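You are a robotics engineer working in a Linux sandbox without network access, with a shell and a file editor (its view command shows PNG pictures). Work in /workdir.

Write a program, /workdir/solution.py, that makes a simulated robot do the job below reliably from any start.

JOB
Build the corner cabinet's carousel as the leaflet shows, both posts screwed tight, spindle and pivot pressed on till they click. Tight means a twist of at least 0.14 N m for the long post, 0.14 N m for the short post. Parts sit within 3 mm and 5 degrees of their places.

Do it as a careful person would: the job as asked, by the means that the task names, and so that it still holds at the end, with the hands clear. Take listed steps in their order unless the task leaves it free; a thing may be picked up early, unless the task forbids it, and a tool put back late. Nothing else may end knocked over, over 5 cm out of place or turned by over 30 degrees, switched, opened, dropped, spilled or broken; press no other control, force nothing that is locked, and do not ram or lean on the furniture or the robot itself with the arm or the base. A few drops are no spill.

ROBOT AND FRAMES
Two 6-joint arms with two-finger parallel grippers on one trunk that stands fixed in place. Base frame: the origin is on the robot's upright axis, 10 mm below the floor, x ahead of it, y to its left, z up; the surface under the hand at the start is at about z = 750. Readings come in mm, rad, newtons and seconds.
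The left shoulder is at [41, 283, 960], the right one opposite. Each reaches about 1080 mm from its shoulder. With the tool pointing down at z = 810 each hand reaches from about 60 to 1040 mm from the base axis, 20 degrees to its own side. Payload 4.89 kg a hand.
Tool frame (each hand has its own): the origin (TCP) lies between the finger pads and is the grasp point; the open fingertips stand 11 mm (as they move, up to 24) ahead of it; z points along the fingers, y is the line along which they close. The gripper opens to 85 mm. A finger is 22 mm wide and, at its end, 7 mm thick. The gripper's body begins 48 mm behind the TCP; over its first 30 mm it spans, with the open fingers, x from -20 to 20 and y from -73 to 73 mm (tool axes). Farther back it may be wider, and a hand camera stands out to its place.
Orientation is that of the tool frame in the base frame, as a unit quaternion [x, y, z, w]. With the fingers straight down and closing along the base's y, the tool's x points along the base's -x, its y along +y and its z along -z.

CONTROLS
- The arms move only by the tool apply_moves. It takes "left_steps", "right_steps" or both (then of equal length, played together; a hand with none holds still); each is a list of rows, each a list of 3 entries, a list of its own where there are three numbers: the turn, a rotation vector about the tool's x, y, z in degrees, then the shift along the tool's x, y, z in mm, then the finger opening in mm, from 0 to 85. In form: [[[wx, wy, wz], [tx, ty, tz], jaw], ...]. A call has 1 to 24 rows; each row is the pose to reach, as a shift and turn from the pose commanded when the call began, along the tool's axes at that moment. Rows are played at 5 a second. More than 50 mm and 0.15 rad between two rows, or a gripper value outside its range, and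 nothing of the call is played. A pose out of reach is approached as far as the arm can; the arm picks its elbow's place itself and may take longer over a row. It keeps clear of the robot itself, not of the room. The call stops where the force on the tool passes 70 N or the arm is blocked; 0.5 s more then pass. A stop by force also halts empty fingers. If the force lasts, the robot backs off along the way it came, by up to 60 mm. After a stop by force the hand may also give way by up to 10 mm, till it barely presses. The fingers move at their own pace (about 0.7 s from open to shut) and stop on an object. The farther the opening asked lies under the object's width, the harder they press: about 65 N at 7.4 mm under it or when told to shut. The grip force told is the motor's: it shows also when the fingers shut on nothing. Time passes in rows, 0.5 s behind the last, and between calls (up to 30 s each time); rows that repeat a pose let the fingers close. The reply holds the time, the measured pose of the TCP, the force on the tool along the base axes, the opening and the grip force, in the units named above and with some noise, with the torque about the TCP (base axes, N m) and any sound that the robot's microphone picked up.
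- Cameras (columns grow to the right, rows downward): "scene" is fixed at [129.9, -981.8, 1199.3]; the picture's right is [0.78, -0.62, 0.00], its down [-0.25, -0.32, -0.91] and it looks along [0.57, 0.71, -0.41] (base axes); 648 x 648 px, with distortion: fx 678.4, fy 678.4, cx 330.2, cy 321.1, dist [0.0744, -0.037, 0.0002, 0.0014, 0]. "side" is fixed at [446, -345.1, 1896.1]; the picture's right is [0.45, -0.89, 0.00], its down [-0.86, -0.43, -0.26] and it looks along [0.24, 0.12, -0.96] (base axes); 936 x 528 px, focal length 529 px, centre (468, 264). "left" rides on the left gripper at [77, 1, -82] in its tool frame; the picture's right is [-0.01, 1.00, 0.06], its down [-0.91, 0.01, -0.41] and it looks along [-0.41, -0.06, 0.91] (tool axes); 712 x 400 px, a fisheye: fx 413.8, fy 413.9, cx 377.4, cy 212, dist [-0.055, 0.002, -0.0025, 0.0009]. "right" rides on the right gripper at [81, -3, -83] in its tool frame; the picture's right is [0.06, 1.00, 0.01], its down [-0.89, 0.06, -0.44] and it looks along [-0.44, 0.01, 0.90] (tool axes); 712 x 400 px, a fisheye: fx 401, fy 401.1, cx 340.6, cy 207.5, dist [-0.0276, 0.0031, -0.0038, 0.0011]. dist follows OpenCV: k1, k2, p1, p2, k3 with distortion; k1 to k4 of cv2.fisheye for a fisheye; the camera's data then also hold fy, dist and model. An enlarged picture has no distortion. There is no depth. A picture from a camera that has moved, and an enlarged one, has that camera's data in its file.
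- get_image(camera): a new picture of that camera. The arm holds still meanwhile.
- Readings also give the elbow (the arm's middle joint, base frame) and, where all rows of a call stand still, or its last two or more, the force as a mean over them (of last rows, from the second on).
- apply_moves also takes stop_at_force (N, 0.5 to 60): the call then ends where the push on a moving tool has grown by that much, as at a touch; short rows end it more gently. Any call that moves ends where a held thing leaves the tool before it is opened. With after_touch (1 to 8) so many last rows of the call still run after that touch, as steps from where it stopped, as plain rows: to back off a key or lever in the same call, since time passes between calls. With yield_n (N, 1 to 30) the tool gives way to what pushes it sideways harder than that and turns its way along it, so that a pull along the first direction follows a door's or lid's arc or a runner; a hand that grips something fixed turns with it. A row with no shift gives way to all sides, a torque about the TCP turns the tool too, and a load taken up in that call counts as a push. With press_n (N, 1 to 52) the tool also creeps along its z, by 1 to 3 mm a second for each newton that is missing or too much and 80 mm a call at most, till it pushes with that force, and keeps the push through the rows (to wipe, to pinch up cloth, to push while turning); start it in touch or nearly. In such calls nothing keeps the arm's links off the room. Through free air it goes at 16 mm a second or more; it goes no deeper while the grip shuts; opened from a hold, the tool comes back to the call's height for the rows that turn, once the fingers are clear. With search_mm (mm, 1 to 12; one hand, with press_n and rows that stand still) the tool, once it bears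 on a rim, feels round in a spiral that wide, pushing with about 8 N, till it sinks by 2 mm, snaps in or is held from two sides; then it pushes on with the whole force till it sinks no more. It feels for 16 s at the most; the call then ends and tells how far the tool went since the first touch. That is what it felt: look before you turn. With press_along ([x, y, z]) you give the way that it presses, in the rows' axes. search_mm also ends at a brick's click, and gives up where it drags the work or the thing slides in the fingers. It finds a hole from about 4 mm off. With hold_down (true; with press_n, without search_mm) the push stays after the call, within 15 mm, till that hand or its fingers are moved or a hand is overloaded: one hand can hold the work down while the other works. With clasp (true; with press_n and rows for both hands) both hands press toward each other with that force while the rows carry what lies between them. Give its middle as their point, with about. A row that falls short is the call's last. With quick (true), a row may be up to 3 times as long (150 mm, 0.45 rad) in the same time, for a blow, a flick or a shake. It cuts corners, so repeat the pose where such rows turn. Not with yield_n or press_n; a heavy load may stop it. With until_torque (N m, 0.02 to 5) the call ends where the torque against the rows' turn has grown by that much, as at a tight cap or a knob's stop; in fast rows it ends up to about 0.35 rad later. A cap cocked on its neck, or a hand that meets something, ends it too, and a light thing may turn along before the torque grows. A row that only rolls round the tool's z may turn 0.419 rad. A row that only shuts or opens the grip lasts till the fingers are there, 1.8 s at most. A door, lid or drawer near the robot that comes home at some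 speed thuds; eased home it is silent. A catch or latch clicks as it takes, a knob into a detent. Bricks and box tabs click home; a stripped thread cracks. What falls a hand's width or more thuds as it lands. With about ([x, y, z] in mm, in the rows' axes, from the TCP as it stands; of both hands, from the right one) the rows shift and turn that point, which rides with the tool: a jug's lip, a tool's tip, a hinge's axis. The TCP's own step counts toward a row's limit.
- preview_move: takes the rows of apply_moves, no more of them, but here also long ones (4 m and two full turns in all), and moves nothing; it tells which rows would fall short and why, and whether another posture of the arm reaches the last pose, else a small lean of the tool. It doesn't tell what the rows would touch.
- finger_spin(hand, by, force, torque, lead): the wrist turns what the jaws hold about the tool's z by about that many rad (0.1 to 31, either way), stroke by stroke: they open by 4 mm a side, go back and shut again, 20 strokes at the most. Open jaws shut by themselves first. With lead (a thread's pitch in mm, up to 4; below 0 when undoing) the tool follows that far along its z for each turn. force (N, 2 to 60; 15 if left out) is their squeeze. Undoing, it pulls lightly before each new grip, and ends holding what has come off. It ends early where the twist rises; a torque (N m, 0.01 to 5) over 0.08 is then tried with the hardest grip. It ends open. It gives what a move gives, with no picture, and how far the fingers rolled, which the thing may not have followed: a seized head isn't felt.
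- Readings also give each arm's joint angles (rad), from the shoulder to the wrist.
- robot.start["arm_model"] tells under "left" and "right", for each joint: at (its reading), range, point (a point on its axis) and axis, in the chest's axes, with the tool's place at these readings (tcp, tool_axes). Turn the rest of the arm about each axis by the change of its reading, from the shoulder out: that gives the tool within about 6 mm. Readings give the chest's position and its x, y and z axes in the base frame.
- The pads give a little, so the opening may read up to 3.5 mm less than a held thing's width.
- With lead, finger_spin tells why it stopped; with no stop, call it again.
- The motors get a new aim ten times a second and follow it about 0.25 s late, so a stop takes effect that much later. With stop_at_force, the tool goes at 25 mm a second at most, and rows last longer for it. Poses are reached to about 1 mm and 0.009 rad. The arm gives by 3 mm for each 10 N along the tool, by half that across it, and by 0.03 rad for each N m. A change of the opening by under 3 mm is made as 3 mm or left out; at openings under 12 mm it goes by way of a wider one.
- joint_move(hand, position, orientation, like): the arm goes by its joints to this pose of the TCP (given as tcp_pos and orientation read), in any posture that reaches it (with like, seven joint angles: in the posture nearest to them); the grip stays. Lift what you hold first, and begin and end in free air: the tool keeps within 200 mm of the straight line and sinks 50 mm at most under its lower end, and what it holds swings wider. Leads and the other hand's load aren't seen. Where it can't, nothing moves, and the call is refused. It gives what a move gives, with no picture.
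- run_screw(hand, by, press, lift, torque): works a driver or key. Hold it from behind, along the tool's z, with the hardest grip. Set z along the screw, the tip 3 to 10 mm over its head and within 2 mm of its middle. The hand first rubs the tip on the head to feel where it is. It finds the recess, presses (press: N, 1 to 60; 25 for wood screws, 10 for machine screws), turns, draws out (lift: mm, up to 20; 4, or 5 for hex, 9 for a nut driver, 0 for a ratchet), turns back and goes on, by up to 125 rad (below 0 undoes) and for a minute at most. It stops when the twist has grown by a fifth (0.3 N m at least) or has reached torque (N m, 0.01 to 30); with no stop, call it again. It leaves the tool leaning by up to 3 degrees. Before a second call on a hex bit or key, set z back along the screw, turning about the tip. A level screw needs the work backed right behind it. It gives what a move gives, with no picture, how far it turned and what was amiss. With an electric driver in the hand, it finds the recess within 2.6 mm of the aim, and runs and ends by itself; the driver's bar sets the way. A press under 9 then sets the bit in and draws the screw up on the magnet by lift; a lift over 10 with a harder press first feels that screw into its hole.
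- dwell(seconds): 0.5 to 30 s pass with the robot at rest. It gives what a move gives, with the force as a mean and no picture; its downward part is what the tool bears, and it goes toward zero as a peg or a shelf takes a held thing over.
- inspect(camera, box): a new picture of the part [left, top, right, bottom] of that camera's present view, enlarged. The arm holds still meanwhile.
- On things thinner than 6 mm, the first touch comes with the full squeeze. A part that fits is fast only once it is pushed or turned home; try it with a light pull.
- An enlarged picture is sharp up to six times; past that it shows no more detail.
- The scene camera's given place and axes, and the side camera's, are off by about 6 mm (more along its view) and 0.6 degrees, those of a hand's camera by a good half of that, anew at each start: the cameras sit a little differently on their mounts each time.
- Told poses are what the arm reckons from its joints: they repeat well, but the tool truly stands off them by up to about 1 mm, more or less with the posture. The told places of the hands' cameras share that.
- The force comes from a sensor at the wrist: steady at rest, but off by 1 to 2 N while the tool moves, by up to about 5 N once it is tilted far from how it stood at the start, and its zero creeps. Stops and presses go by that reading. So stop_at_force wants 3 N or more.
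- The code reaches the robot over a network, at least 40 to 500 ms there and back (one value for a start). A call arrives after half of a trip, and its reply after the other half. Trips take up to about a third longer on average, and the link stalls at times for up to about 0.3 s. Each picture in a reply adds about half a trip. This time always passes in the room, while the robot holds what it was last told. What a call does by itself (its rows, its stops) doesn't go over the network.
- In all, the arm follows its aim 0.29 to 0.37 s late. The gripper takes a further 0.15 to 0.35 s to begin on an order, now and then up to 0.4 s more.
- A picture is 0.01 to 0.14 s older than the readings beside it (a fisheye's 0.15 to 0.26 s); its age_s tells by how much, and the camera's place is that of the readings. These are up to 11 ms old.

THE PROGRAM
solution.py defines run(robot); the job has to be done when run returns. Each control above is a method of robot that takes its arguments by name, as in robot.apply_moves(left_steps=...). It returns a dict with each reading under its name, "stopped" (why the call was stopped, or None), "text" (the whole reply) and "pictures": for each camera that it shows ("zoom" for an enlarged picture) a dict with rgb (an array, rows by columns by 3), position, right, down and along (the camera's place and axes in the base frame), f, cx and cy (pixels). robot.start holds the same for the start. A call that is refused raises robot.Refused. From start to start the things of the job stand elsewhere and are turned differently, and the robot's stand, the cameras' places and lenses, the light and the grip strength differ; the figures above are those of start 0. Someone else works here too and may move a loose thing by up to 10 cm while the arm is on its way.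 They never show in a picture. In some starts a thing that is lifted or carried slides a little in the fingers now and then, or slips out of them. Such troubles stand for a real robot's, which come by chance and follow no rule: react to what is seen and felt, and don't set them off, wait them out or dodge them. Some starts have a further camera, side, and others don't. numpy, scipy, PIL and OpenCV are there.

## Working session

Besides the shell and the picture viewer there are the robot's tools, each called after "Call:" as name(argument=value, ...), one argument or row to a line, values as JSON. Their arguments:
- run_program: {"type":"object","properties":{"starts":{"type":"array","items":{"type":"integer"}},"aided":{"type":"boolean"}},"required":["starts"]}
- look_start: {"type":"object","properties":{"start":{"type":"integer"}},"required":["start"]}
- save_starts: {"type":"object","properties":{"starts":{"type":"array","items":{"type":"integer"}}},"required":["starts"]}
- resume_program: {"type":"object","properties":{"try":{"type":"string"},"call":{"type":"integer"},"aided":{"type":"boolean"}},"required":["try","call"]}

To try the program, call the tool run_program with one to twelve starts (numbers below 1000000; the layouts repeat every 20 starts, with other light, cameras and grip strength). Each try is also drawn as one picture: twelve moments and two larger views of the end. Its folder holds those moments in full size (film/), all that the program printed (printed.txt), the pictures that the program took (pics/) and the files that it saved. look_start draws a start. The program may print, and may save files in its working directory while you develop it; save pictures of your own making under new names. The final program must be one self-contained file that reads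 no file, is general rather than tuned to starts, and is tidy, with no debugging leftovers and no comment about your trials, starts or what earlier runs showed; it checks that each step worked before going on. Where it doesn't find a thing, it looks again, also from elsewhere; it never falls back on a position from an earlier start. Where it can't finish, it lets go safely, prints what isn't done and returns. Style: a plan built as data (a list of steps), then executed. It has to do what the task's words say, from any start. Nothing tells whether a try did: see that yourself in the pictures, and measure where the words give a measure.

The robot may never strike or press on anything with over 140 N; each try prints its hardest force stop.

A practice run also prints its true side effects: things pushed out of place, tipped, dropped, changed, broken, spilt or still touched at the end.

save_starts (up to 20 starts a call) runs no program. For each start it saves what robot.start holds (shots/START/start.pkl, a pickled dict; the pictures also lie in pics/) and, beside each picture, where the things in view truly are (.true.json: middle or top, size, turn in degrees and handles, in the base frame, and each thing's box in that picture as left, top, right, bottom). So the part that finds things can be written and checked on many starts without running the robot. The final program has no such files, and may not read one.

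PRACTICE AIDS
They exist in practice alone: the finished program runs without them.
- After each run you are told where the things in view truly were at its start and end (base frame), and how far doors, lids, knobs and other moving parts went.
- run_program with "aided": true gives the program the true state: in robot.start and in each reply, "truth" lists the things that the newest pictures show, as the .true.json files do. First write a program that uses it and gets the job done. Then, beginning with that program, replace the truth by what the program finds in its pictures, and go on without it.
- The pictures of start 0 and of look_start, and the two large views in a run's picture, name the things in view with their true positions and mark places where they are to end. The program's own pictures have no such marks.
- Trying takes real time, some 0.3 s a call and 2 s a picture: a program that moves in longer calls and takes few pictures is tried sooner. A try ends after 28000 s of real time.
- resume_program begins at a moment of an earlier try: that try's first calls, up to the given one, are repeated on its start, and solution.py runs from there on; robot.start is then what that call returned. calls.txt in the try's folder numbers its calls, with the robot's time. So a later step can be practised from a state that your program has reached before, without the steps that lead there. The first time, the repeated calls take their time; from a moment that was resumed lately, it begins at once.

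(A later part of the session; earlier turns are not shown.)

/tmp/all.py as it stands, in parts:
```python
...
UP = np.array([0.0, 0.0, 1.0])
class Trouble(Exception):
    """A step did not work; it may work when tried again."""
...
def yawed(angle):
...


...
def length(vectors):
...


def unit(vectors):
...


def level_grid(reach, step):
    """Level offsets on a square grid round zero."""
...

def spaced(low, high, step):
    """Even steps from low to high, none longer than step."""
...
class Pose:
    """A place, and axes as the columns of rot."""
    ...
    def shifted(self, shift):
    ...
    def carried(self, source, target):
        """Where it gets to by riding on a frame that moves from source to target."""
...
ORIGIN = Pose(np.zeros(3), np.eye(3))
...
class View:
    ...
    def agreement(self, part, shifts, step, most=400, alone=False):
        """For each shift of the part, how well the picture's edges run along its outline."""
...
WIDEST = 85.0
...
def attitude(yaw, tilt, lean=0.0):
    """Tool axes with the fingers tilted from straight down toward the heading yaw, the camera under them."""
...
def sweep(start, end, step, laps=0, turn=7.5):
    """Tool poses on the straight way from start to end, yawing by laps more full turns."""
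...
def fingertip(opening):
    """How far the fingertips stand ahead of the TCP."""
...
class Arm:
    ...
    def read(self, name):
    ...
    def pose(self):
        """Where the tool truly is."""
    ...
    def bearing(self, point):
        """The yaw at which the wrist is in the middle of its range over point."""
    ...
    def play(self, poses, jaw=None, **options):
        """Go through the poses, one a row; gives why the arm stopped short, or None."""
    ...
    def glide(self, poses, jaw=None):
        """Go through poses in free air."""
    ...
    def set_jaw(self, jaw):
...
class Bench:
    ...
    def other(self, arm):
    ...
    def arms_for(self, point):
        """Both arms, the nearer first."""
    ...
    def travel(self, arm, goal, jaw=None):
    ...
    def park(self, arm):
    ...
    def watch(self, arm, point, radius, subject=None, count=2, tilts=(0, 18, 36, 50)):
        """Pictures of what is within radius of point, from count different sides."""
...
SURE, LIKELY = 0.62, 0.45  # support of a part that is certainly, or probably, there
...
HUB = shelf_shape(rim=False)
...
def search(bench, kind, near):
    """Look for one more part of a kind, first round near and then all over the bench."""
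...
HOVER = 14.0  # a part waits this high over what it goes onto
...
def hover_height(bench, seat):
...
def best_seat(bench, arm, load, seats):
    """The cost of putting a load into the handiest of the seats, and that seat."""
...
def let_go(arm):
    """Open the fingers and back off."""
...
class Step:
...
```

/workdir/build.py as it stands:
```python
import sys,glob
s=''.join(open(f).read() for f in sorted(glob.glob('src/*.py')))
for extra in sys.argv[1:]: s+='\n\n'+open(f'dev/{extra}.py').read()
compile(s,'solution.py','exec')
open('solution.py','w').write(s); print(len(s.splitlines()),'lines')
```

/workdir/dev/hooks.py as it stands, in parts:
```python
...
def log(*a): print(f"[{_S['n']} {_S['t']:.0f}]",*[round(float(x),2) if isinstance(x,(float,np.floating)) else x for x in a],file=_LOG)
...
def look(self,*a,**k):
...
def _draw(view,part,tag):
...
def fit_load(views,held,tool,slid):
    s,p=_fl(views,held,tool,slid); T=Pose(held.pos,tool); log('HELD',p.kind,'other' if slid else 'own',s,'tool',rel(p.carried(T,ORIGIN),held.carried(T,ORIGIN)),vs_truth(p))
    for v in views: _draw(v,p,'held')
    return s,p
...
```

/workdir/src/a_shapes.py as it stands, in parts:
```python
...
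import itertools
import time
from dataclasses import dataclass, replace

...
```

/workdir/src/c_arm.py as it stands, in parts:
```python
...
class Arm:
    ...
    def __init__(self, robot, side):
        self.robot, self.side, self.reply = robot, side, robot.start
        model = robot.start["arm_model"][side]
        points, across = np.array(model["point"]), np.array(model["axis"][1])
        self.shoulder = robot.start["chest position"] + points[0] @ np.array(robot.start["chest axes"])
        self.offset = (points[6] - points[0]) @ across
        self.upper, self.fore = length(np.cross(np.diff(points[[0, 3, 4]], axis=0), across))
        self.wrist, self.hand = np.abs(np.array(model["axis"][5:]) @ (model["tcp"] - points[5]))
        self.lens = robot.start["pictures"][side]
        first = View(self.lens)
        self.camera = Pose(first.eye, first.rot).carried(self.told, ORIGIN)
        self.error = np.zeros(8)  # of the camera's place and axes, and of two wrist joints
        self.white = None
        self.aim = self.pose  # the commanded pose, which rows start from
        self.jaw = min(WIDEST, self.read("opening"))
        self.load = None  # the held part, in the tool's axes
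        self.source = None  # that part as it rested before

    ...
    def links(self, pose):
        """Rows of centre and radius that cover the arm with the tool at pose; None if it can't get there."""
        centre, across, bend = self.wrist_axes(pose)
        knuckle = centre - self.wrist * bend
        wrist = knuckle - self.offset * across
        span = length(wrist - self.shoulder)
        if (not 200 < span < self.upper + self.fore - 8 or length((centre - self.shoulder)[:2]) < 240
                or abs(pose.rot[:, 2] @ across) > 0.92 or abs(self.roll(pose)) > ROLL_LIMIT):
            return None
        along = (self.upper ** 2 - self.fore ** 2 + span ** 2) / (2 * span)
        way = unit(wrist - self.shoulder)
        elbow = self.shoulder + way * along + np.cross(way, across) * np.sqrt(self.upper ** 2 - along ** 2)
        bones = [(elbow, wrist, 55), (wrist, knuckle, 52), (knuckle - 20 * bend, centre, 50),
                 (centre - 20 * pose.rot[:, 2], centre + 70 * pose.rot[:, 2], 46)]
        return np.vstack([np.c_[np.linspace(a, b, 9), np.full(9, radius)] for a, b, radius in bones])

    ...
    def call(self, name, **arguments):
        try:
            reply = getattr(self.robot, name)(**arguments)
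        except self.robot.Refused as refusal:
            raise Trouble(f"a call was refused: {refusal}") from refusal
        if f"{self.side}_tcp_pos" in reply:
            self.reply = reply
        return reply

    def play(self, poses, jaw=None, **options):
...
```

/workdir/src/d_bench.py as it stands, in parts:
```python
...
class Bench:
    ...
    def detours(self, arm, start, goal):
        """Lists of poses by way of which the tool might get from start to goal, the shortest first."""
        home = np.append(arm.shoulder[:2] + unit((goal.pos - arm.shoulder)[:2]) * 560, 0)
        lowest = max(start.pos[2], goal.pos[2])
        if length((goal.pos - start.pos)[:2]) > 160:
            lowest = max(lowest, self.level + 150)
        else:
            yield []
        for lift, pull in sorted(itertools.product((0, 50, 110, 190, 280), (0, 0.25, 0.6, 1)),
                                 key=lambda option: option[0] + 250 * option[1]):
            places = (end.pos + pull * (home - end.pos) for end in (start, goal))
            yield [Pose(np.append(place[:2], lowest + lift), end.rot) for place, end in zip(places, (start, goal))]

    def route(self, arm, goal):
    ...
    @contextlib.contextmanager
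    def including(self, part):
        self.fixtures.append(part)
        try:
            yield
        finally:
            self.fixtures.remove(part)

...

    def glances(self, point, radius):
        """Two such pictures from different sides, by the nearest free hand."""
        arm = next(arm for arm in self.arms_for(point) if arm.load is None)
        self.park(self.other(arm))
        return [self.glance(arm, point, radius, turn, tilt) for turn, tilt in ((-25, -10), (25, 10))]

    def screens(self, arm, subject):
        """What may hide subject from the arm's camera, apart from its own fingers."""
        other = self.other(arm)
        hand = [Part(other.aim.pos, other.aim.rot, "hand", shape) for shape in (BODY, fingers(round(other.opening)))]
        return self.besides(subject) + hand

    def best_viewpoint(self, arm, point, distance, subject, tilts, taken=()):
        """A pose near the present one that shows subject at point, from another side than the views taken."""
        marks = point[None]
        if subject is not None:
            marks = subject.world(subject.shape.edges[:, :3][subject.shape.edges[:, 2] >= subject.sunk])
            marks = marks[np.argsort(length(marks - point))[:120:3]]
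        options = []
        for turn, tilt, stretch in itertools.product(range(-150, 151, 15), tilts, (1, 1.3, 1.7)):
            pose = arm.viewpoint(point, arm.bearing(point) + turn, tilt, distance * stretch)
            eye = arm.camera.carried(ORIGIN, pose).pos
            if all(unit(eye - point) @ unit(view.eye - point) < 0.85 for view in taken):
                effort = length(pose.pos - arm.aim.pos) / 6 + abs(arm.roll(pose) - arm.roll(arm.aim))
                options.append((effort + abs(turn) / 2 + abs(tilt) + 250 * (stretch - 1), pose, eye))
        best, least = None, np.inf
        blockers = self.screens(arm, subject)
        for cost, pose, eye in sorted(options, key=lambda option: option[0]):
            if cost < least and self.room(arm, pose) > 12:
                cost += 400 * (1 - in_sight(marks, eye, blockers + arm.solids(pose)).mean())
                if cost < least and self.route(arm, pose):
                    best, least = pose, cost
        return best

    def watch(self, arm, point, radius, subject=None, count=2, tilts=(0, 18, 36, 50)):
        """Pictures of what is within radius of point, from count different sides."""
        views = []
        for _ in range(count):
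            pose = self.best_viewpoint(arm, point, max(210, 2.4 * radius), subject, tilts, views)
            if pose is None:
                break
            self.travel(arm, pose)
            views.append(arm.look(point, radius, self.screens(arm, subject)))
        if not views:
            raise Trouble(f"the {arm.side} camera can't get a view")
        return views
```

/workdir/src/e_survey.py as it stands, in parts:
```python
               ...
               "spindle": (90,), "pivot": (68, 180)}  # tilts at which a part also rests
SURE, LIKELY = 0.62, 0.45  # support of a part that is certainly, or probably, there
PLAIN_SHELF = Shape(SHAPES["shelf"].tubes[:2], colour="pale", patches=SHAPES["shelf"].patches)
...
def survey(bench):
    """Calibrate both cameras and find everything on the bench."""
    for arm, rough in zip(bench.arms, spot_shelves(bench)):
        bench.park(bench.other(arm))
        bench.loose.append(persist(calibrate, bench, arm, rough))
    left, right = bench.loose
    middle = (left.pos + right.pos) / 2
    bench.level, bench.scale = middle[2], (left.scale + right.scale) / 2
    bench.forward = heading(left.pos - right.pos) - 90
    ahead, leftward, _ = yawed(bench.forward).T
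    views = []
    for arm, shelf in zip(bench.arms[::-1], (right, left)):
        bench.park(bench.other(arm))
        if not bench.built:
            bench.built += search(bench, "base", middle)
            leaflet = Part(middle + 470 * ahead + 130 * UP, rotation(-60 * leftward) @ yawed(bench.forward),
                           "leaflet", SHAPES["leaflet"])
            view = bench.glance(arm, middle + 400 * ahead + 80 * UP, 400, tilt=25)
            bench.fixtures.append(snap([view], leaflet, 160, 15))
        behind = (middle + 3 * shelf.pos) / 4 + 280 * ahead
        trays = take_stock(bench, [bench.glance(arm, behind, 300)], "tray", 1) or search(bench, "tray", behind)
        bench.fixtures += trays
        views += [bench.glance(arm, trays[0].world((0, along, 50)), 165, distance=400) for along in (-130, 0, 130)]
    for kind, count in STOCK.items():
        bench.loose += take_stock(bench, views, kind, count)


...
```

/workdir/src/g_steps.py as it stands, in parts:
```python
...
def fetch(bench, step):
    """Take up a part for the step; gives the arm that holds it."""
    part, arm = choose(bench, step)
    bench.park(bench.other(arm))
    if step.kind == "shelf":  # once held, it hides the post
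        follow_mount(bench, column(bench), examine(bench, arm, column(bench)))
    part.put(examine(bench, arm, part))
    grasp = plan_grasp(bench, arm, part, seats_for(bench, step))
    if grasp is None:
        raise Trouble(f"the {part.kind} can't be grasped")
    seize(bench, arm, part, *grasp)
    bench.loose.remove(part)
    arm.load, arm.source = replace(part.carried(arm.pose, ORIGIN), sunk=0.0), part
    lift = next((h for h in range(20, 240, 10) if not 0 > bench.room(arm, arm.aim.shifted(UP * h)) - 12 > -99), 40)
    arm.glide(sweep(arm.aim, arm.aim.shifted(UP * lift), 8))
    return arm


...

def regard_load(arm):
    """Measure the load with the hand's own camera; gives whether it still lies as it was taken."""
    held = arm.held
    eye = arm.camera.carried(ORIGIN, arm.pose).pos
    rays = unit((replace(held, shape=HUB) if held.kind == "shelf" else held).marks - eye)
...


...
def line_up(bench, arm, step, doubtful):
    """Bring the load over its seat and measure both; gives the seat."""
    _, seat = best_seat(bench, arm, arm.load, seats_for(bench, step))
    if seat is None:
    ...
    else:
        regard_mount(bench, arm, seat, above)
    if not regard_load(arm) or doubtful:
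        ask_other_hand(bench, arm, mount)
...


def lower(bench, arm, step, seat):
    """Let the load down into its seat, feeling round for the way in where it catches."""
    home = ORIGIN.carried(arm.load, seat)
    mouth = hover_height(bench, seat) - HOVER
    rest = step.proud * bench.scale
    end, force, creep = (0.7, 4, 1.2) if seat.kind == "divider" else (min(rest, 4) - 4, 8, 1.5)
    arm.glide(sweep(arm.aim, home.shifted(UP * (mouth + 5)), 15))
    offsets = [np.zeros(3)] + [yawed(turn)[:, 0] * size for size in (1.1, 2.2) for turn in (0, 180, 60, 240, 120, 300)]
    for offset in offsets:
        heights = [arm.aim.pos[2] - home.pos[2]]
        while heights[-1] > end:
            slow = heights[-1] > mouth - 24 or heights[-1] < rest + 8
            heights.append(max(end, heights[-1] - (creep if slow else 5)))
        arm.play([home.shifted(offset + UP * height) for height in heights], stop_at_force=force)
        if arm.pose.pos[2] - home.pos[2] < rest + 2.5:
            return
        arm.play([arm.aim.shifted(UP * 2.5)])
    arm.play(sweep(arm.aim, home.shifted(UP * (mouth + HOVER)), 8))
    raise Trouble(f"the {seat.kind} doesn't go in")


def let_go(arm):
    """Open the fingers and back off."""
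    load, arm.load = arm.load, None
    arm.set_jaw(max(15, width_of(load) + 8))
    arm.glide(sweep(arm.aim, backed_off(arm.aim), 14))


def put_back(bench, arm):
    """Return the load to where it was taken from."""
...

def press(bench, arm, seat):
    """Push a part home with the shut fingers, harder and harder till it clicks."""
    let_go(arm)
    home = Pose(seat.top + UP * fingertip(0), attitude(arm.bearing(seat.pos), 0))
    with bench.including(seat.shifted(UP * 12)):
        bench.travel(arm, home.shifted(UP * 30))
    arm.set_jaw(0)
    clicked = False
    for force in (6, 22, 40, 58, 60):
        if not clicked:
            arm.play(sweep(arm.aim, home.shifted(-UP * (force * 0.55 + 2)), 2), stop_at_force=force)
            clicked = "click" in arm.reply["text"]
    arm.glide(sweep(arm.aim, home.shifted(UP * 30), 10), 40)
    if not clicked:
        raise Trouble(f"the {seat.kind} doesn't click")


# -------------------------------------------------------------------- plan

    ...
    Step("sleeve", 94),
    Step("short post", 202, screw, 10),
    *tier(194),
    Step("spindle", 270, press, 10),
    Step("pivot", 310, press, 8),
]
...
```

```bash
cd /workdir && cat > dev/ed.py <<'E'
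def sub(f,a,b,n=1):
    f=find(f); s=open(f).read(); assert a in s,(f,a); open(f,'w').write(s.replace(a,b,n))
def find(f):
    import glob
    return f if '/' in f else glob.glob(f'/workdir/src/{f}_*.py')[0]
def redef(f,name,text):
    """replace def `name` (top level or method) by text"""
    import ast
    f=find(f); s=open(f).read(); L=s.split('\n')
    n=[n for n in ast.walk(ast.parse(s)) if isinstance(n,(ast.FunctionDef,ast.ClassDef)) and n.name==name]; assert len(n)==1,(name,len(n)); n=n[0]
    a=min([n.lineno]+[d.lineno for d in n.decorator_list])-1; b=n.end_lineno
    if not text:
        while b<len(L) and not L[b]: b+=1
    open(f,'w').write('\n'.join(L[:a]+(text.strip('\n').split('\n') if text else [])+L[b:]))
E
python3 - <<'E'
exec(open('dev/ed.py').read())
sub('c','''        self.source = None''','''        self.clicks = 0  # heard since it took that part
        self.source = None''')
sub('c','''            self.reply = reply
''','''            self.reply = reply
        self.clicks += bool(re.search(r"heard:.*(click|snap)", reply["text"]))
''')
sub('a','import time\n','import re\nimport time\n')
sub('c','''length((centre - self.shoulder)[:2]) < 240
                or abs(pose.rot[:, 2] @ across)''','''length((centre - self.shoulder)[:2]) < 240
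                or length(centre[:2]) < 250 or abs(pose.rot[:, 2] @ across)''')
redef('d','glances','''
    def glances(self, point, radius):
        """Pictures of that stretch of the bench from two sides, by the nearest free hand that gets them."""
        for arm in self.arms_for(point):
            with contextlib.suppress(Trouble):
                if arm.load is None:
                    self.park(self.other(arm))
                    arm.set_jaw(WIDEST)
                    return self.watch(arm, point, radius, tilts=(-15, 0, 18, 36))
        raise Trouble("no camera can get a view")
''')
sub('d',"        marks = point[None]\n","        marks = point + level_grid(distance / 5, distance / 10)\n")
sub('d',"max(210, 2.4 * radius)","np.clip(2.4 * radius, 210, 460)")
sub('d','''            places = (end.pos + pull * (home - end.pos) for end in (start, goal))
            yield [Pose(np.append(place[:2], lowest + lift), end.rot) for place, end in zip(places, (start, goal))]
''','''            first, last = (Pose(np.append((end.pos + pull * (home - end.pos))[:2], lowest + lift), end.rot)
                           for end in (start, goal))
            yield [first, last]
            if lift == 110 and arm.load is None:
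                yield [first, Pose((first.pos + last.pos) / 2, attitude(arm.bearing(home), 0)), last]
''')
redef('g','regard_load','''
def regard_load(bench, arm):
    """Measure with the hand's own camera how the load lies; gives whether that could be made out."""
    held, tool = arm.held, arm.pose.rot
    eye = arm.camera.carried(ORIGIN, arm.pose).pos
    rays = unit((replace(held, shape=HUB) if held.kind == "shelf" else held).marks - eye)
    middle = unit(rays.min(0) + rays.max(0))
    view = arm.look(eye + 100 * middle, 100 * length(rays - middle).max() + 12, bench.parts)
    view.blockers.pop()
    drops = -UP * spaced(1.5, 24, 0.5)[:, None]
    sagged = held.shifted(drops[view.agreement(held, drops, 0.5).argmax()])
    support, held = max([fit_load([view], held, tool, slid=False), fit_load([view], sagged, tool, slid=False)],
                        key=lambda pair: pair[0] - 0.04 * (length(pair[1].pos - held.pos) > 1.5))
    if support < SURE and held.kind != "divider":  # which this camera sees edge on
        support, held = max([(support, held), fit_load([view], held, tool, slid=True)], key=lambda pair: pair[0])
    if support > FAIR:
        arm.load = held.carried(arm.pose, ORIGIN)
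    return support > FAIR
''')
sub('e',"SURE, LIKELY = 0.62, 0.45  # support of a part that is certainly, or probably, there","SURE, FAIR, LIKELY = 0.62, 0.54, 0.45  # grades of support")
sub('g',"if not regard_load(arm) or doubtful:","if not regard_load(bench, arm) or doubtful:")
sub('g','''    _, seat = best_seat(bench, arm, arm.load''','''    bench.park(bench.other(arm))
    _, seat = best_seat(bench, arm, arm.load''')
redef('g','lower','''
def lower(bench, arm, step, seat):
    """Let the load down into its seat, feeling round for the way in where it catches."""
    mouth, proud = hover_height(bench, seat) - HOVER, step.proud * bench.scale
    end, force, creep = (0.7, 4, 1.2) if seat.kind == "divider" else (min(proud, 4) - 4, 8, 1.5)

    def over(height):
        return ORIGIN.carried(arm.load, seat).shifted(UP * height)

    def height_left():
        return arm.held.pos[2] - seat.pos[2]

    arm.glide(sweep(arm.aim, over(mouth + 10), 15))
    offsets = [np.zeros(3)] + [yawed(turn)[:, 0] * size for size in (1.1, 2.2) for turn in (0, 180, 60, 240, 120, 300)]
    for index, offset in enumerate(offsets):
        heights = [height_left()]
        while heights[-1] > end:
            slow = heights[-1] > mouth - 24 or heights[-1] < proud + 10
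            heights.append(max(end, heights[-1] - (creep if slow else 5)))
        poses = [over(height).shifted(offset) for height in heights]
        arm.play(sweep(arm.aim, poses[0], 5) + poses[1:], stop_at_force=force)
        if height_left() > proud + 2.5 and index % 4 == 0:
            regard_load(bench, arm)
        if height_left() < proud + 2.5:
            return
        arm.play([arm.aim.shifted(UP * 2.5)])
    arm.play(sweep(arm.aim, over(mouth + HOVER), 8))
    raise Trouble(f"the {seat.kind} doesn't go in")
''')
redef('g','press','''
def press(bench, arm, seat):
    """Push a part home with the shut fingers, harder and harder till it clicks."""
    let_go(arm)
    home = Pose(seat.top + UP * fingertip(0), attitude(arm.bearing(seat.pos), 0))
    bench.loose.append(seat)
    bench.travel(arm, home.shifted(UP * 20))
    arm.set_jaw(0)
    for force in (10, 24, 40, 56, 60):
        arm.play(sweep(arm.aim, home.shifted(-UP * (force * 0.55 + 2)), 2), stop_at_force=force)
        if arm.clicks:
            break
    arm.glide(sweep(arm.aim, home.shifted(UP * 30), 10))
    arm.set_jaw(60)
    if not arm.clicks:
        raise Trouble(f"the {seat.kind} doesn't click")
    bench.loose.remove(seat)
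''')
redef('d','including','')
sub('g','Step("spindle", 270, press, 10)','Step("spindle", 270, press, 2)')
sub('g','Step("pivot", 310, press, 8)','Step("pivot", 310, press, 2)')
sub('g','Step("short post", 202, screw, 10)','Step("short post", 202, screw, 7)')
sub('g','''    arm.load, arm.source = replace(part.carried(arm.pose, ORIGIN), sunk=0.0), part
''','''    arm.load, arm.source, arm.clicks = replace(part.carried(arm.pose, ORIGIN), sunk=0.0), part, 0
''')
sub('g','''    arm.glide(sweep(arm.aim, arm.aim.shifted(UP * lift), 8))
''','''    if arm.play(sweep(arm.aim, arm.aim.shifted(UP * lift), 5), stop_at_force=12):
        bench.loose.append(part)
        let_go(arm)
        raise Trouble(f"the {part.kind} doesn't come free")
''')
sub('dev/hooks.py',"log('HELD',p.kind,'other' if slid else 'own',","log('HELD',p.kind,len(views),'slid' if slid else '',")
sub('dev/hooks.py',"for v in views: _draw(v,p,'held')","for v in views: _draw(v,p,'held%02d'%(100*s))")
E
python3 build.py hooks
```

```text
1794 lines
```

Call:
run_program(
  starts=[7,1,5,8,12,14],
  aided=true,
)

```text
start 7: the program ran to its end; ended at 1771 s after 753 calls; force stops 0; side effects: none; picture: runs/014_start7/film.png
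truly, at the start (base frame, mm): carousel base middle [462.0, -170.0, 760.0], turned -76.0 degrees; thrust bearing middle [711.0, 92.0, 764.0], turned 159.0 degrees; carousel shelf middle [484.0, 157.0, 757.0], turned -172.0 degrees; shelf divider middle [780.0, -70.0, 767.0], turned -173.0 degrees; shelf divider middle [776.0, -33.0, 767.0], turned -173.0 degrees; shelf divider middle [772.0, 5.0, 767.0], turned -173.0 degrees; shelf divider middle [767.0, 42.0, 767.0], turned -173.0 degrees; lock ring middle [781.0, 131.0, 765.0], turned -166.0 degrees; spacer sleeve middle [707.0, 219.0, 790.0], turned 78.0 degrees; thrust bearing middle [721.0, -443.0, 764.0], turned -159.0 degrees; carousel shelf middle [458.0, -566.0, 757.0], turned -136.0 degrees; shelf divider middle [738.0, -260.0, 767.0], turned -172.0 degrees; shelf divider middle [743.0, -297.0, 767.0], turned -172.0 degrees; shelf divider middle [748.0, -335.0, 767.0], turned -172.0 degrees; shelf divider middle [753.0, -372.0, 767.0], turned -172.0 degrees; lock ring middle [793.0, -431.0, 765.0], turned 6.0 degrees
truly, at the end (base frame, mm): carousel base middle [461.0, -170.0, 760.0], turned -76.0 degrees; thrust bearing middle [461.0, -170.0, 934.0], turned 143.0 degrees; carousel shelf middle [461.0, -170.0, 959.0], turned 105.0 degrees; shelf divider middle [383.0, -191.0, 969.0], turned -165.0 degrees; shelf divider middle [482.0, -248.0, 969.0], turned 105.0 degrees; shelf divider middle [538.0, -151.0, 808.0], turned 14.0 degrees; shelf divider middle [440.0, -93.0, 808.0], turned 104.0 degrees; lock ring middle [460.0, -169.0, 985.0], turned 164.0 degrees; spacer sleeve middle [460.0, -169.0, 880.0], turned 47.0 degrees; thrust bearing middle [461.0, -170.0, 773.0], turned -145.0 degrees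; carousel shelf middle [460.0, -170.0, 798.0], turned -76.0 degrees; shelf divider middle [538.0, -149.0, 969.0], turned -165.0 degrees; shelf divider middle [480.0, -248.0, 808.0], turned -75.0 degrees; shelf divider middle [383.0, -190.0, 808.0], turned -166.0 degrees; shelf divider middle [440.0, -93.0, 969.0], turned -75.0 degrees; lock ring middle [461.0, -170.0, 824.0], turned 35.0 degrees
The carousel is built.

start 1: the program ran to its end; ended at 636 s after 251 calls; force stops 0; side effects: none; picture: runs/014_start1/film.png
truly, at the start (base frame, mm): carousel base middle [578.0, -119.0, 755.0], turned -56.0 degrees; thrust bearing middle [794.0, 214.0, 759.0], turned -138.0 degrees; carousel shelf middle [531.0, 187.0, 752.0], turned 85.0 degrees; shelf divider middle [854.0, 55.0, 762.0], turned -172.0 degrees; shelf divider middle [849.0, 92.0, 762.0], turned -172.0 degrees; shelf divider middle [843.0, 129.0, 762.0], turned -172.0 degrees; shelf divider middle [838.0, 166.0, 762.0], turned -172.0 degrees; lock ring middle [886.0, 219.0, 760.0], turned -110.0 degrees; spacer sleeve middle [717.0, 198.0, 781.0], turned -104.0 degrees; thrust bearing middle [898.0, -301.0, 759.0], turned 179.0 degrees; carousel shelf middle [645.0, -399.0, 752.0], turned -62.0 degrees; shelf divider middle [900.0, -126.0, 762.0], turned -170.0 degrees; shelf divider middle [907.0, -163.0, 762.0], turned -170.0 degrees; shelf divider middle [914.0, -200.0, 762.0], turned -170.0 degrees; shelf divider middle [920.0, -236.0, 762.0], turned -170.0 degrees; lock ring middle [982.0, -290.0, 760.0], turned -3.0 degrees
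truly, at the end (base frame, mm): carousel base middle [578.0, -118.0, 755.0], turned -57.0 degrees; thrust bearing middle [579.0, -119.0, 768.0], turned -75.0 degrees; carousel shelf middle [578.0, -118.0, 793.0], turned 124.0 degrees; shelf divider middle [854.0, 55.0, 762.0], turned -172.0 degrees; shelf divider middle [849.0, 92.0, 762.0], turned -172.0 degrees; shelf divider middle [645.0, -73.0, 803.0], turned 34.0 degrees; shelf divider middle [533.0, -51.0, 803.0], turned 124.0 degrees; lock ring middle [886.0, 219.0, 760.0], turned -110.0 degrees; spacer sleeve middle [717.0, 198.0, 781.0], turned -104.0 degrees; thrust bearing middle [898.0, -301.0, 759.0], turned 179.0 degrees; carousel shelf middle [645.0, -399.0, 752.0], turned -62.0 degrees; shelf divider middle [900.0, -126.0, 762.0], turned -170.0 degrees; shelf divider middle [907.0, -163.0, 762.0], turned -170.0 degrees; shelf divider middle [914.0, -200.0, 762.0], turned -170.0 degrees; shelf divider middle [920.0, -237.0, 763.0], turned -170.0 degrees; lock ring middle [982.0, -290.0, 760.0], turned -3.0 degrees
Stopped, as no clear way for the right arm. Not fitted: divider, divider, lock ring, sleeve, short post, bearing, shelf, divider, divider, divider, divider, lock ring, spindle, pivot.

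start 5: the program ran to its end; ended at 601 s after 234 calls; force stops 0; side effects: none; picture: runs/014_start5/film.png
truly, at the start (base frame, mm): carousel base middle [565.0, 27.0, 757.0], turned 162.0 degrees; thrust bearing middle [781.0, 296.0, 761.0], turned -65.0 degrees; carousel shelf middle [561.0, 324.0, 754.0], turned -74.0 degrees; shelf divider middle [851.0, 139.0, 765.0], turned -172.0 degrees; shelf divider middle [846.0, 176.0, 765.0], turned -172.0 degrees; shelf divider middle [841.0, 214.0, 765.0], turned -172.0 degrees; shelf divider middle [836.0, 251.0, 765.0], turned -172.0 degrees; lock ring middle [857.0, 326.0, 762.0], turned 106.0 degrees; spacer sleeve middle [771.0, 426.0, 788.0], turned 23.0 degrees; thrust bearing middle [890.0, -223.0, 761.0], turned 61.0 degrees; carousel shelf middle [622.0, -289.0, 754.0], turned -77.0 degrees; shelf divider middle [866.0, -54.0, 765.0], turned -162.0 degrees; shelf divider middle [878.0, -90.0, 765.0], turned -162.0 degrees; shelf divider middle [890.0, -126.0, 765.0], turned -162.0 degrees; shelf divider middle [902.0, -161.0, 765.0], turned -162.0 degrees; lock ring middle [958.0, -227.0, 762.0], turned -53.0 degrees
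truly, at the end (base frame, mm): carousel base middle [565.0, 27.0, 757.0], turned 152.0 degrees; thrust bearing middle [565.0, 27.0, 771.0], turned -98.0 degrees; carousel shelf middle [551.0, 324.0, 754.0], turned -74.0 degrees; shelf divider middle [851.0, 139.0, 765.0], turned -172.0 degrees; shelf divider middle [846.0, 176.0, 765.0], turned -172.0 degrees; shelf divider middle [841.0, 214.0, 765.0], turned -172.0 degrees; shelf divider middle [836.0, 251.0, 765.0], turned -172.0 degrees; lock ring middle [857.0, 326.0, 762.0], turned 106.0 degrees; spacer sleeve middle [771.0, 426.0, 788.0], turned 23.0 degrees; thrust bearing middle [890.0, -223.0, 761.0], turned 61.0 degrees; carousel shelf middle [622.0, -289.0, 754.0], turned -77.0 degrees; shelf divider middle [866.0, -54.0, 765.0], turned -162.0 degrees; shelf divider middle [878.0, -90.0, 765.0], turned -162.0 degrees; shelf divider middle [890.0, -126.0, 765.0], turned -162.0 degrees; shelf divider middle [902.0, -161.0, 765.0], turned -162.0 degrees; lock ring middle [958.0, -227.0, 762.0], turned -53.0 degrees
Stopped, as the shelf doesn't come free. Not fitted: shelf, divider, divider, divider, divider, lock ring, sleeve, short post, bearing, shelf, divider, divider, divider, divider, lock ring, spindle, pivot.

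start 8: the program ran to its end; ended at 1551 s after 616 calls; force stops 0; side effects: none; picture: runs/014_start8/film.png
truly, at the start (base frame, mm): carousel base middle [581.0, -240.0, 765.0], turned -94.0 degrees; thrust bearing middle [867.0, -39.0, 768.0], turned -15.0 degrees; carousel shelf middle [630.0, 47.0, 762.0], turned 60.0 degrees; shelf divider middle [852.0, -217.0, 772.0], turned 166.0 degrees; shelf divider middle [861.0, -181.0, 772.0], turned 166.0 degrees; shelf divider middle [869.0, -144.0, 772.0], turned 166.0 degrees; shelf divider middle [878.0, -108.0, 772.0], turned 166.0 degrees; lock ring middle [939.0, -64.0, 769.0], turned -63.0 degrees; spacer sleeve middle [882.0, 76.0, 795.0], turned -137.0 degrees; thrust bearing middle [703.0, -604.0, 769.0], turned -39.0 degrees; carousel shelf middle [448.0, -584.0, 762.0], turned 96.0 degrees; shelf divider middle [792.0, -425.0, 772.0], turned 169.0 degrees; shelf divider middle [784.0, -461.0, 772.0], turned 169.0 degrees; shelf divider middle [777.0, -498.0, 772.0], turned 169.0 degrees; shelf divider middle [770.0, -534.0, 772.0], turned 169.0 degrees; lock ring middle [794.0, -593.0, 769.0], turned 1.0 degrees
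truly, at the end (base frame, mm): carousel base middle [580.0, -241.0, 765.0], turned -94.0 degrees; thrust bearing middle [581.0, -240.0, 936.0], turned -64.0 degrees; carousel shelf middle [581.0, -241.0, 961.0], turned -4.0 degrees; shelf divider middle [586.0, -163.0, 971.0], turned -94.0 degrees; shelf divider middle [502.0, -236.0, 971.0], turned 176.0 degrees; shelf divider middle [659.0, -246.0, 971.0], turned 176.0 degrees; shelf divider middle [575.0, -319.0, 971.0], turned 86.0 degrees; lock ring middle [580.0, -241.0, 986.0], turned -112.0 degrees; spacer sleeve middle [580.0, -240.0, 883.0], turned -171.0 degrees; thrust bearing middle [581.0, -241.0, 778.0], turned -14.0 degrees; carousel shelf middle [580.0, -241.0, 803.0], turned -94.0 degrees; shelf divider middle [575.0, -320.0, 812.0], turned -94.0 degrees; shelf divider middle [660.0, -246.0, 812.0], turned 176.0 degrees; shelf divider middle [501.0, -235.0, 812.0], turned 176.0 degrees; shelf divider middle [586.0, -162.0, 812.0], turned 86.0 degrees; lock ring middle [580.0, -241.0, 828.0], turned 57.0 degrees
The carousel is built.

start 12: the program ran to its end; ended at 1391 s after 562 calls; force stops 0; side effects: none; picture: runs/014_start12/film.png
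truly, at the start (base frame, mm): carousel base middle [538.0, -29.0, 766.0], turned -122.0 degrees; thrust bearing middle [736.0, 311.0, 769.0], turned 6.0 degrees; carousel shelf middle [472.0, 260.0, 763.0], turned -93.0 degrees; shelf divider middle [805.0, 131.0, 773.0], turned -169.0 degrees; shelf divider middle [798.0, 166.0, 773.0], turned -169.0 degrees; shelf divider middle [791.0, 201.0, 773.0], turned -169.0 degrees; shelf divider middle [784.0, 236.0, 773.0], turned -169.0 degrees; lock ring middle [808.0, 315.0, 770.0], turned -159.0 degrees; spacer sleeve middle [693.0, 216.0, 791.0], turned 8.0 degrees; thrust bearing middle [868.0, -273.0, 769.0], turned 79.0 degrees; carousel shelf middle [594.0, -377.0, 763.0], turned -76.0 degrees; shelf divider middle [819.0, -92.0, 773.0], turned -152.0 degrees; shelf divider middle [836.0, -124.0, 773.0], turned -152.0 degrees; shelf divider middle [852.0, -156.0, 773.0], turned -152.0 degrees; shelf divider middle [869.0, -187.0, 773.0], turned -152.0 degrees; lock ring middle [934.0, -233.0, 770.0], turned 98.0 degrees
truly, at the end (base frame, mm): carousel base middle [539.0, -30.0, 766.0], turned -131.0 degrees; thrust bearing middle [538.0, -29.0, 779.0], turned -32.0 degrees; carousel shelf middle [539.0, -30.0, 802.0], turned -126.0 degrees; shelf divider middle [476.0, 12.0, 963.0], turned 147.0 degrees; shelf divider middle [581.0, 33.0, 963.0], turned -123.0 degrees; shelf divider middle [479.0, 14.0, 812.0], turned 144.0 degrees; shelf divider middle [585.0, 31.0, 812.0], turned 54.0 degrees; lock ring middle [539.0, -30.0, 827.0], turned -166.0 degrees; spacer sleeve middle [539.0, -30.0, 879.0], turned -14.0 degrees; thrust bearing middle [539.0, -30.0, 931.0], turned 106.0 degrees; carousel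 shelf middle [539.0, -30.0, 954.0], turned -33.0 degrees; shelf divider middle [601.0, -76.0, 812.0], turned -36.0 degrees; shelf divider middle [494.0, -92.0, 812.0], turned -126.0 degrees; shelf divider middle [603.0, -71.0, 963.0], turned 147.0 degrees; shelf divider middle [498.0, -93.0, 963.0], turned -123.0 degrees; lock ring middle [539.0, -30.0, 978.0], turned 125.0 degrees
Stopped, as no spindle can be brought to its place. Not fitted: spindle, pivot.

start 14: the program ran to its end; ended at 1329 s after 572 calls; force stops 0; side effects: none; picture: runs/014_start14/film.png
truly, at the start (base frame, mm): carousel base middle [522.0, 6.0, 765.0], turned -145.0 degrees; thrust bearing middle [693.0, 349.0, 769.0], turned -167.0 degrees; carousel shelf middle [450.0, 302.0, 762.0], turned -60.0 degrees; shelf divider middle [792.0, 164.0, 774.0], turned -166.0 degrees; shelf divider middle [783.0, 203.0, 774.0], turned -166.0 degrees; shelf divider middle [774.0, 242.0, 774.0], turned -166.0 degrees; shelf divider middle [764.0, 280.0, 774.0], turned -166.0 degrees; lock ring middle [789.0, 386.0, 770.0], turned 101.0 degrees; spacer sleeve middle [678.0, 457.0, 798.0], turned -12.0 degrees; thrust bearing middle [850.0, -173.0, 769.0], turned 150.0 degrees; carousel shelf middle [628.0, -318.0, 762.0], turned -74.0 degrees; shelf divider middle [845.0, -3.0, 774.0], turned -167.0 degrees; shelf divider middle [854.0, -41.0, 774.0], turned -167.0 degrees; shelf divider middle [863.0, -80.0, 774.0], turned -167.0 degrees; shelf divider middle [872.0, -119.0, 774.0], turned -167.0 degrees; lock ring middle [936.0, -174.0, 770.0], turned -74.0 degrees
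truly, at the end (base frame, mm): carousel base middle [522.0, 6.0, 765.0], turned -146.0 degrees; thrust bearing middle [522.0, 6.0, 780.0], turned 168.0 degrees; carousel shelf middle [522.0, 7.0, 806.0], turned -145.0 degrees; shelf divider middle [592.0, 55.0, 986.0], turned -145.0 degrees; shelf divider middle [474.0, 76.0, 986.0], turned 125.0 degrees; shelf divider middle [593.0, 56.0, 816.0], turned 35.0 degrees; shelf divider middle [474.0, 77.0, 816.0], turned 125.0 degrees; lock ring middle [523.0, 6.0, 833.0], turned 31.0 degrees; spacer sleeve middle [522.0, 6.0, 892.0], turned -52.0 degrees; thrust bearing middle [522.0, 6.0, 949.0], turned 170.0 degrees; carousel shelf middle [522.0, 7.0, 975.0], turned -55.0 degrees; shelf divider middle [571.0, -62.0, 986.0], turned 125.0 degrees; shelf divider middle [454.0, -41.0, 986.0], turned -145.0 degrees; shelf divider middle [572.0, -64.0, 816.0], turned -55.0 degrees; shelf divider middle [453.0, -41.0, 816.0], turned -145.0 degrees; lock ring middle [522.0, 6.0, 1002.0], turned -84.0 degrees
Stopped, as no spindle can be brought to its place. Not fitted: spindle, pivot.
```

```bash
cd /workdir && cat > tr.sh <<'E'
#!/bin/bash
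# tr.sh runprefix : troubles, sounds and slides only
for d in runs/$1*; do echo "== $d $(tail -1 $d/printed.txt | cut -c1-70)"; awk '/STEP/{s=$4" "$5} /TROUBLE|Error|heard: [^s]/{print "   step",s,":",substr($0,1,12),substr($0,length($0)>130?length($0)-110:13)}' $d/log.txt | head -${2:-8}; done
E
chmod +x tr.sh; ./tr.sh 014; grep HELD runs/014_start7/log.txt | awk '{k=$1; if(k==p) print; p=k}' | cut -c1-130 | head -50
```

```text
== runs/014_start1 Stopped, as no clear way for the right arm. Not fitted: divider, divid
   step 5 divider : [246 620] TR OUBLE no clear way for the right arm
   step 5 divider : [246 620] TR OUBLE no clear way for the right arm
   step 5 divider : [246 620] TR OUBLE no clear way for the right arm
   step 5 divider : [246 620] TR OUBLE no clear way for the right arm
   step 5 divider : [246 620] TR OUBLE no clear way for the right arm
== runs/014_start12 Stopped, as no spindle can be brought to its place. Not fitted: spindl
   step 17 spindle : [561 1385] T ROUBLE no spindle can be brought to its place
   step 17 spindle : [561 1385] T ROUBLE no spindle can be brought to its place
   step 17 spindle : [561 1385] T ROUBLE no spindle can be brought to its place
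   step 17 spindle : [561 1385] T ROUBLE no spindle can be brought to its place
   step 17 spindle : [561 1385] T ROUBLE no spindle can be brought to its place
== runs/014_start14 Stopped, as no spindle can be brought to its place. Not fitted: spindl
   step 7 lock : [280 658] TR OUBLE the lock ring is not where it was
   step 17 spindle : [571 1323] T ROUBLE no spindle can be brought to its place
   step 17 spindle : [571 1323] T ROUBLE no spindle can be brought to its place
   step 17 spindle : [571 1323] T ROUBLE no spindle can be brought to its place
   step 17 spindle : [571 1323] T ROUBLE no spindle can be brought to its place
   step 17 spindle : [571 1323] T ROUBLE no spindle can be brought to its place
== runs/014_start5 Stopped, as the shelf doesn't come free. Not fitted: shelf, divider, d
   step 2 shelf : [169 436] TR OUBLE the shelf doesn't come free
   step 2 shelf : [185 476] TR OUBLE the shelf doesn't come free
   step 2 shelf : [201 516] TR OUBLE the shelf doesn't come free
   step 2 shelf : [217 556] TR OUBLE the shelf doesn't come free
   step 2 shelf : [233 596] TR OUBLE the shelf doesn't come free
== runs/014_start7 The carousel is built.
   step 4 divider : [249 592] TR OUBLE the divider doesn't go in
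   step 10 bearing : [443 1047] T ROUBLE the bearing is not where it was
   step 11 shelf : [493 1155] T ROUBLE the shelf doesn't come free
   step 11 shelf : [509 1192] T ROUBLE the shelf doesn't come free
   step 11 shelf : [525 1230] T ROUBLE the shelf doesn't come free
   step 11 shelf : [541 1268] T ROUBLE the shelf doesn't come free
== runs/014_start8 The carousel is built.
[77 198] HELD long post 1  0.63 tool d [-0.2  0.3  0.1] r [-0.1 -0.1 -0. ] 
[140 340] HELD bearing 1  0.33 tool d [ 0.1  0.2 -0.2] r [-0.  -0.3  0. ] err [ -0.6  -0.7 -10. ] yaw 0.0 tilt 0
[166 407] HELD shelf 1  0.84 tool d [ 0.1 -0.6  0. ] r [ 0.4 -0.1  0.1] err [-0.5  0.2 -0.5] yaw -0.1 tilt 0
[192 478] HELD divider 1  0.71 tool d [-0.2  0.1 -0. ] r [-0.2 -0.1  0.3] err [-0.9 -0.5 -2.4] yaw 0.1 tilt 0
[216 534] HELD divider 1  0.72 tool d [-0.  -0.2 -0.1] r [ 0.4  0.  -0. ] err [-0.4 -1.  -2.1] yaw 0.4 tilt 0
[220 549] HELD divider 1  0.67 tool d [ 0.1  0.1 -0. ] r [-0.4 -0.   0.3] err [-0.5 -0.3 -8.7] yaw 0.1 tilt 1
[229 562] HELD divider 1  0.8 tool d [ 0.1  0.1 -0. ] r [-0.1  0.   0.2] err [-0.5 -0.2  3.1] yaw -0.1 tilt 0
[238 575] HELD divider 1  0.82 tool d [-0.1 -0.1 -0.1] r [-0.1  0.  -0. ] err [-0.2 -1.   4.4] yaw 0.4 tilt 1
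[247 588] HELD divider 1  0.83 tool d [-0.1 -0.3 -0.1] r [-0.   0.  -0.1] err [-0.3 -0.7  3.1] yaw -0.3 tilt 0
[254 601] HELD divider 1  0.79 tool d [-0.  -0.4  0. ] r [0.2 0.  0.3] err [ 0.1 -0.4 -0.8] yaw -0.6 tilt 1
[286 682] HELD divider 1  0.57 tool d [-0.2 -0.5  0.1] r [ 0.1 -0.   0. ] err [-0.5 -0.6  7.4] yaw -0.1 tilt 0
[290 700] HELD divider 1  0.86 tool d [ 0.1  0.2 -0.1] r [-0.3 -0.1  0. ] err [-0.2 -0.3 -1.2] yaw -0.1 tilt 0
[311 742] HELD divider 1  0.84 tool d [-0.4 -0.2 -0.1] r [-0.4 -0.   0.2] err [ 0.8  0.4 -2. ] yaw -0.3 tilt 0
[335 800] HELD lock ring 1  0.31 tool d [-0.  -0.6  0.3] r [ 0.1 -0.1 -0.1] err [ -0.   -0.2 -11.9] yaw 0.0 tilt 0
[362 865] HELD sleeve 1  0.58 tool d [-0.4 -0.4  0. ] r [ 0.  -0.2 -0. ] err [-0.2 -1.3 -2.8] yaw 0.0 tilt 0
[389 925] HELD short post 1  0.8 tool d [ 0.4  0.  -0. ] r [-0.2  0.2 -0. ] 
[468 1096] HELD bearing 1  0.27 tool d [-0.1  0.  -0.1] r [-0.   0.2  0. ] err [ -1.   -0.7 -10.7] yaw 0.0 tilt 0
[557 1308] HELD shelf 1  0.62 tool d [ 0.3 -0.3 -0.5] r [ 0.3 -0.   0.3] err [-0.4 -0.9 -2.3] yaw 0.0 tilt 0
[582 1376] HELD divider 1  0.85 tool d [-0.4 -0.6 -0.1] r [-0.  -0.   0.5] err [ 0.3  0.2 -2.9] yaw -0.8 tilt 0
[606 1437] HELD divider 1  0.85 tool d [-0.4 -0.4 -0.1] r [ 0.2 -0.   0.6] err [ 0.8 -0.1 -2.3] yaw -0.7 tilt 0
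[631 1498] HELD divider 1  0.86 tool d [-0.5 -0.7 -0. ] r [0.  0.  0.7] err [ 0.4 -0.4 -1.3] yaw -0.4 tilt 0
[656 1561] HELD divider 1  0.66 tool d [-0.6 -0.1 -0.3] r [-0.2 -0.   0.1] err [ 0.3 -0.8 -2.3] yaw 0.4 tilt 0
[682 1624] HELD lock ring 1  0.86 tool d [-0.5 -0.9 -0.9] r [-0.  -0.1 -0. ] err [-1.  -1.6 -1. ] yaw 0.0 tilt 0
[708 1679] HELD spindle 1  0.66 tool d [-0.5  0.  -0.7] r [0.  0.1 0. ] 
[739 1741] HELD pivot 1  0.85 tool d [-0.8  0.9 -0.9] r [-0.2 -0.1 -0. ] 
```

```bash
cd /workdir && sed -n '/STEP 5/,$p' runs/014_start1/log.txt | cut -c1-250 | head -18; echo;  sed -n '/STEP 2/,$p' runs/014_start5/log.txt | cut -c1-250 | sed -n 8,18p
```

```text
[234 588] STEP 5 divider cpu 133
[235 596]   l 24  [ 456.4   399.13 1131.65] [ 4.   8.4 -0.1] F [0.  0.2 0.4] T [-0.04  0.    0.01] o 14.8 0.1  
[236 598]   l 6  [ 389.67  525.37 1132.01] [40.5  0.1  0. ] F [-0.7  0.3  0.8] T [-0.03 -0.12  0.02] o 14.8 0.1  
[237 603]   r 22  [ 911.59 -232.16  872.19] [3.2 0.2 0.4] F [-0.1  0.1 -0.7] T [-0.02 -0.01  0.03] o 85.3 0.1  
[239 606]   r 6  [ 851.6  -237.36  847.89] [ 3.5 35.8 -0.3] F [ 0.   0.7 -0.5] T [-0.13 -0.13 -0.09] o 85.3 0.0  
[240 606] PIN divider [0.93 0.9 ] [ 920.4 -236.8  734.5] d [ 1.2 -0.1 -1.7] r [ 0.  0. -0.] err [ 0.4 -0.8 -0.9] yaw 0.2 tilt 0
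[240 606] GRASP right roll 7 tilt -0 o 15 0.0s
[241 610]   r 2  [ 851.8  -237.36  847.79] [ 3.5 35.7 -0.3] F [-0.1  0.7 -0.4] T [-0.13 -0.13 -0.09] o 14.8 0.2  
[242 612]   r 6  [ 920.49 -236.96  828.39] [10.6 -0.1 -0. ] F [ 0.   0.6 -1. ] T [-0.09  0.01  0.  ] o 14.8 0.1  
[243 612] PIN divider [0.88] [ 920.1 -236.7  734.5] d [-0.2  0.1  0. ] r [ 0. -0. -0.] err [ 0.1 -0.7 -0.9] yaw 0.2 tilt 0
[244 616]   r 9 {'stop_at_force': 6} [ 920.39 -237.06  788.39] [10.4 -0.  -0. ] F [-0.1  0.3 -0.4] T [-0.04 -0.01  0.04] o 14.8 0.1  
[245 618]   r 2  [ 920.39 -237.06  788.59] [10. -0. -0.] F [-0.7  0.4 -0.1] T [-0.05 -0.1   0.04] o 4.0 42.5  
[246 620]   r 8 {'stop_at_force': 12} [ 920.29 -237.16  828.79] [10. -0. -0.] F [ 0.2  0.4 -1.2] T [-0.04  0.03  0.01] o 4.0 42.9  
[246 620] TROUBLE no clear way for the right arm
[246 620] STEP 5 divider cpu 134
[246 620] TROUBLE no clear way for the right arm
[246 620] STEP 5 divider cpu 135
[246 620] TROUBLE no clear way for the right arm

[161 412] GRASP left roll -40 tilt 40 o 59 0.3s
[162 421]   l 2  [384.77 222.36 930.38] [34.5 36.1 -0.4] F [1.7 2.  0.3] T [-0.26  0.22 -0.03] o 59.7 0.0  
[163 425]   l 14  [532.86 338.62 796.53] [-28.4  40.1  -0.3] F [1.9 0.2 1.1] T [ 0.05  0.28 -0.03] o 59.7 0.1  
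[164 425] PIN shelf [0.83] [560.7 324.4 733.8] d [ 0.1  0.1 -0.2] r [ 0. -0.  0.] err [-0.3  0.4 -0.3] yaw 0.4 tilt 0
[165 428]   l 8 {'stop_at_force': 6} [555.86 326.82 766.23] [-28.4  40.1  -0.3] F [0.8 1.2 0.3] T [-0.11  0.11 -0.09] o 59.7 0.0  
[166 430]   l 2  [555.46 326.82 767.33] [-28.3  40.   -0.3] F [-1.6 -0.4 16.6] T [ 0.83 -0.57  0.21] o 47.3 85.7  
[167 431]   l 4 {'stop_at_force': 12} [554.36 326.92 767.53] [-28.3  39.5  -0.7] F [-0.2 -0.1 -0.1] T [ 0.19 -0.39  0.08] o 46.7 87.3  the force on the tool changed by as muc 
[168 435]   l 2  [554.26 327.12 767.83] [-28.4  39.8  -0.6] F [1.  0.6 0.8] T [-0.01  0.17 -0.05] o 56.8 0.3  
[169 436]   l 3  [533.46 338.82 797.63] [-28.7  39.9   0.1] F [1.4 1.1 0.5] T [-0.06  0.2  -0.12] o 56.8 0.0  
[169 436] TROUBLE the shelf doesn't come free
[169 436] STEP 2 shelf cpu 96
```

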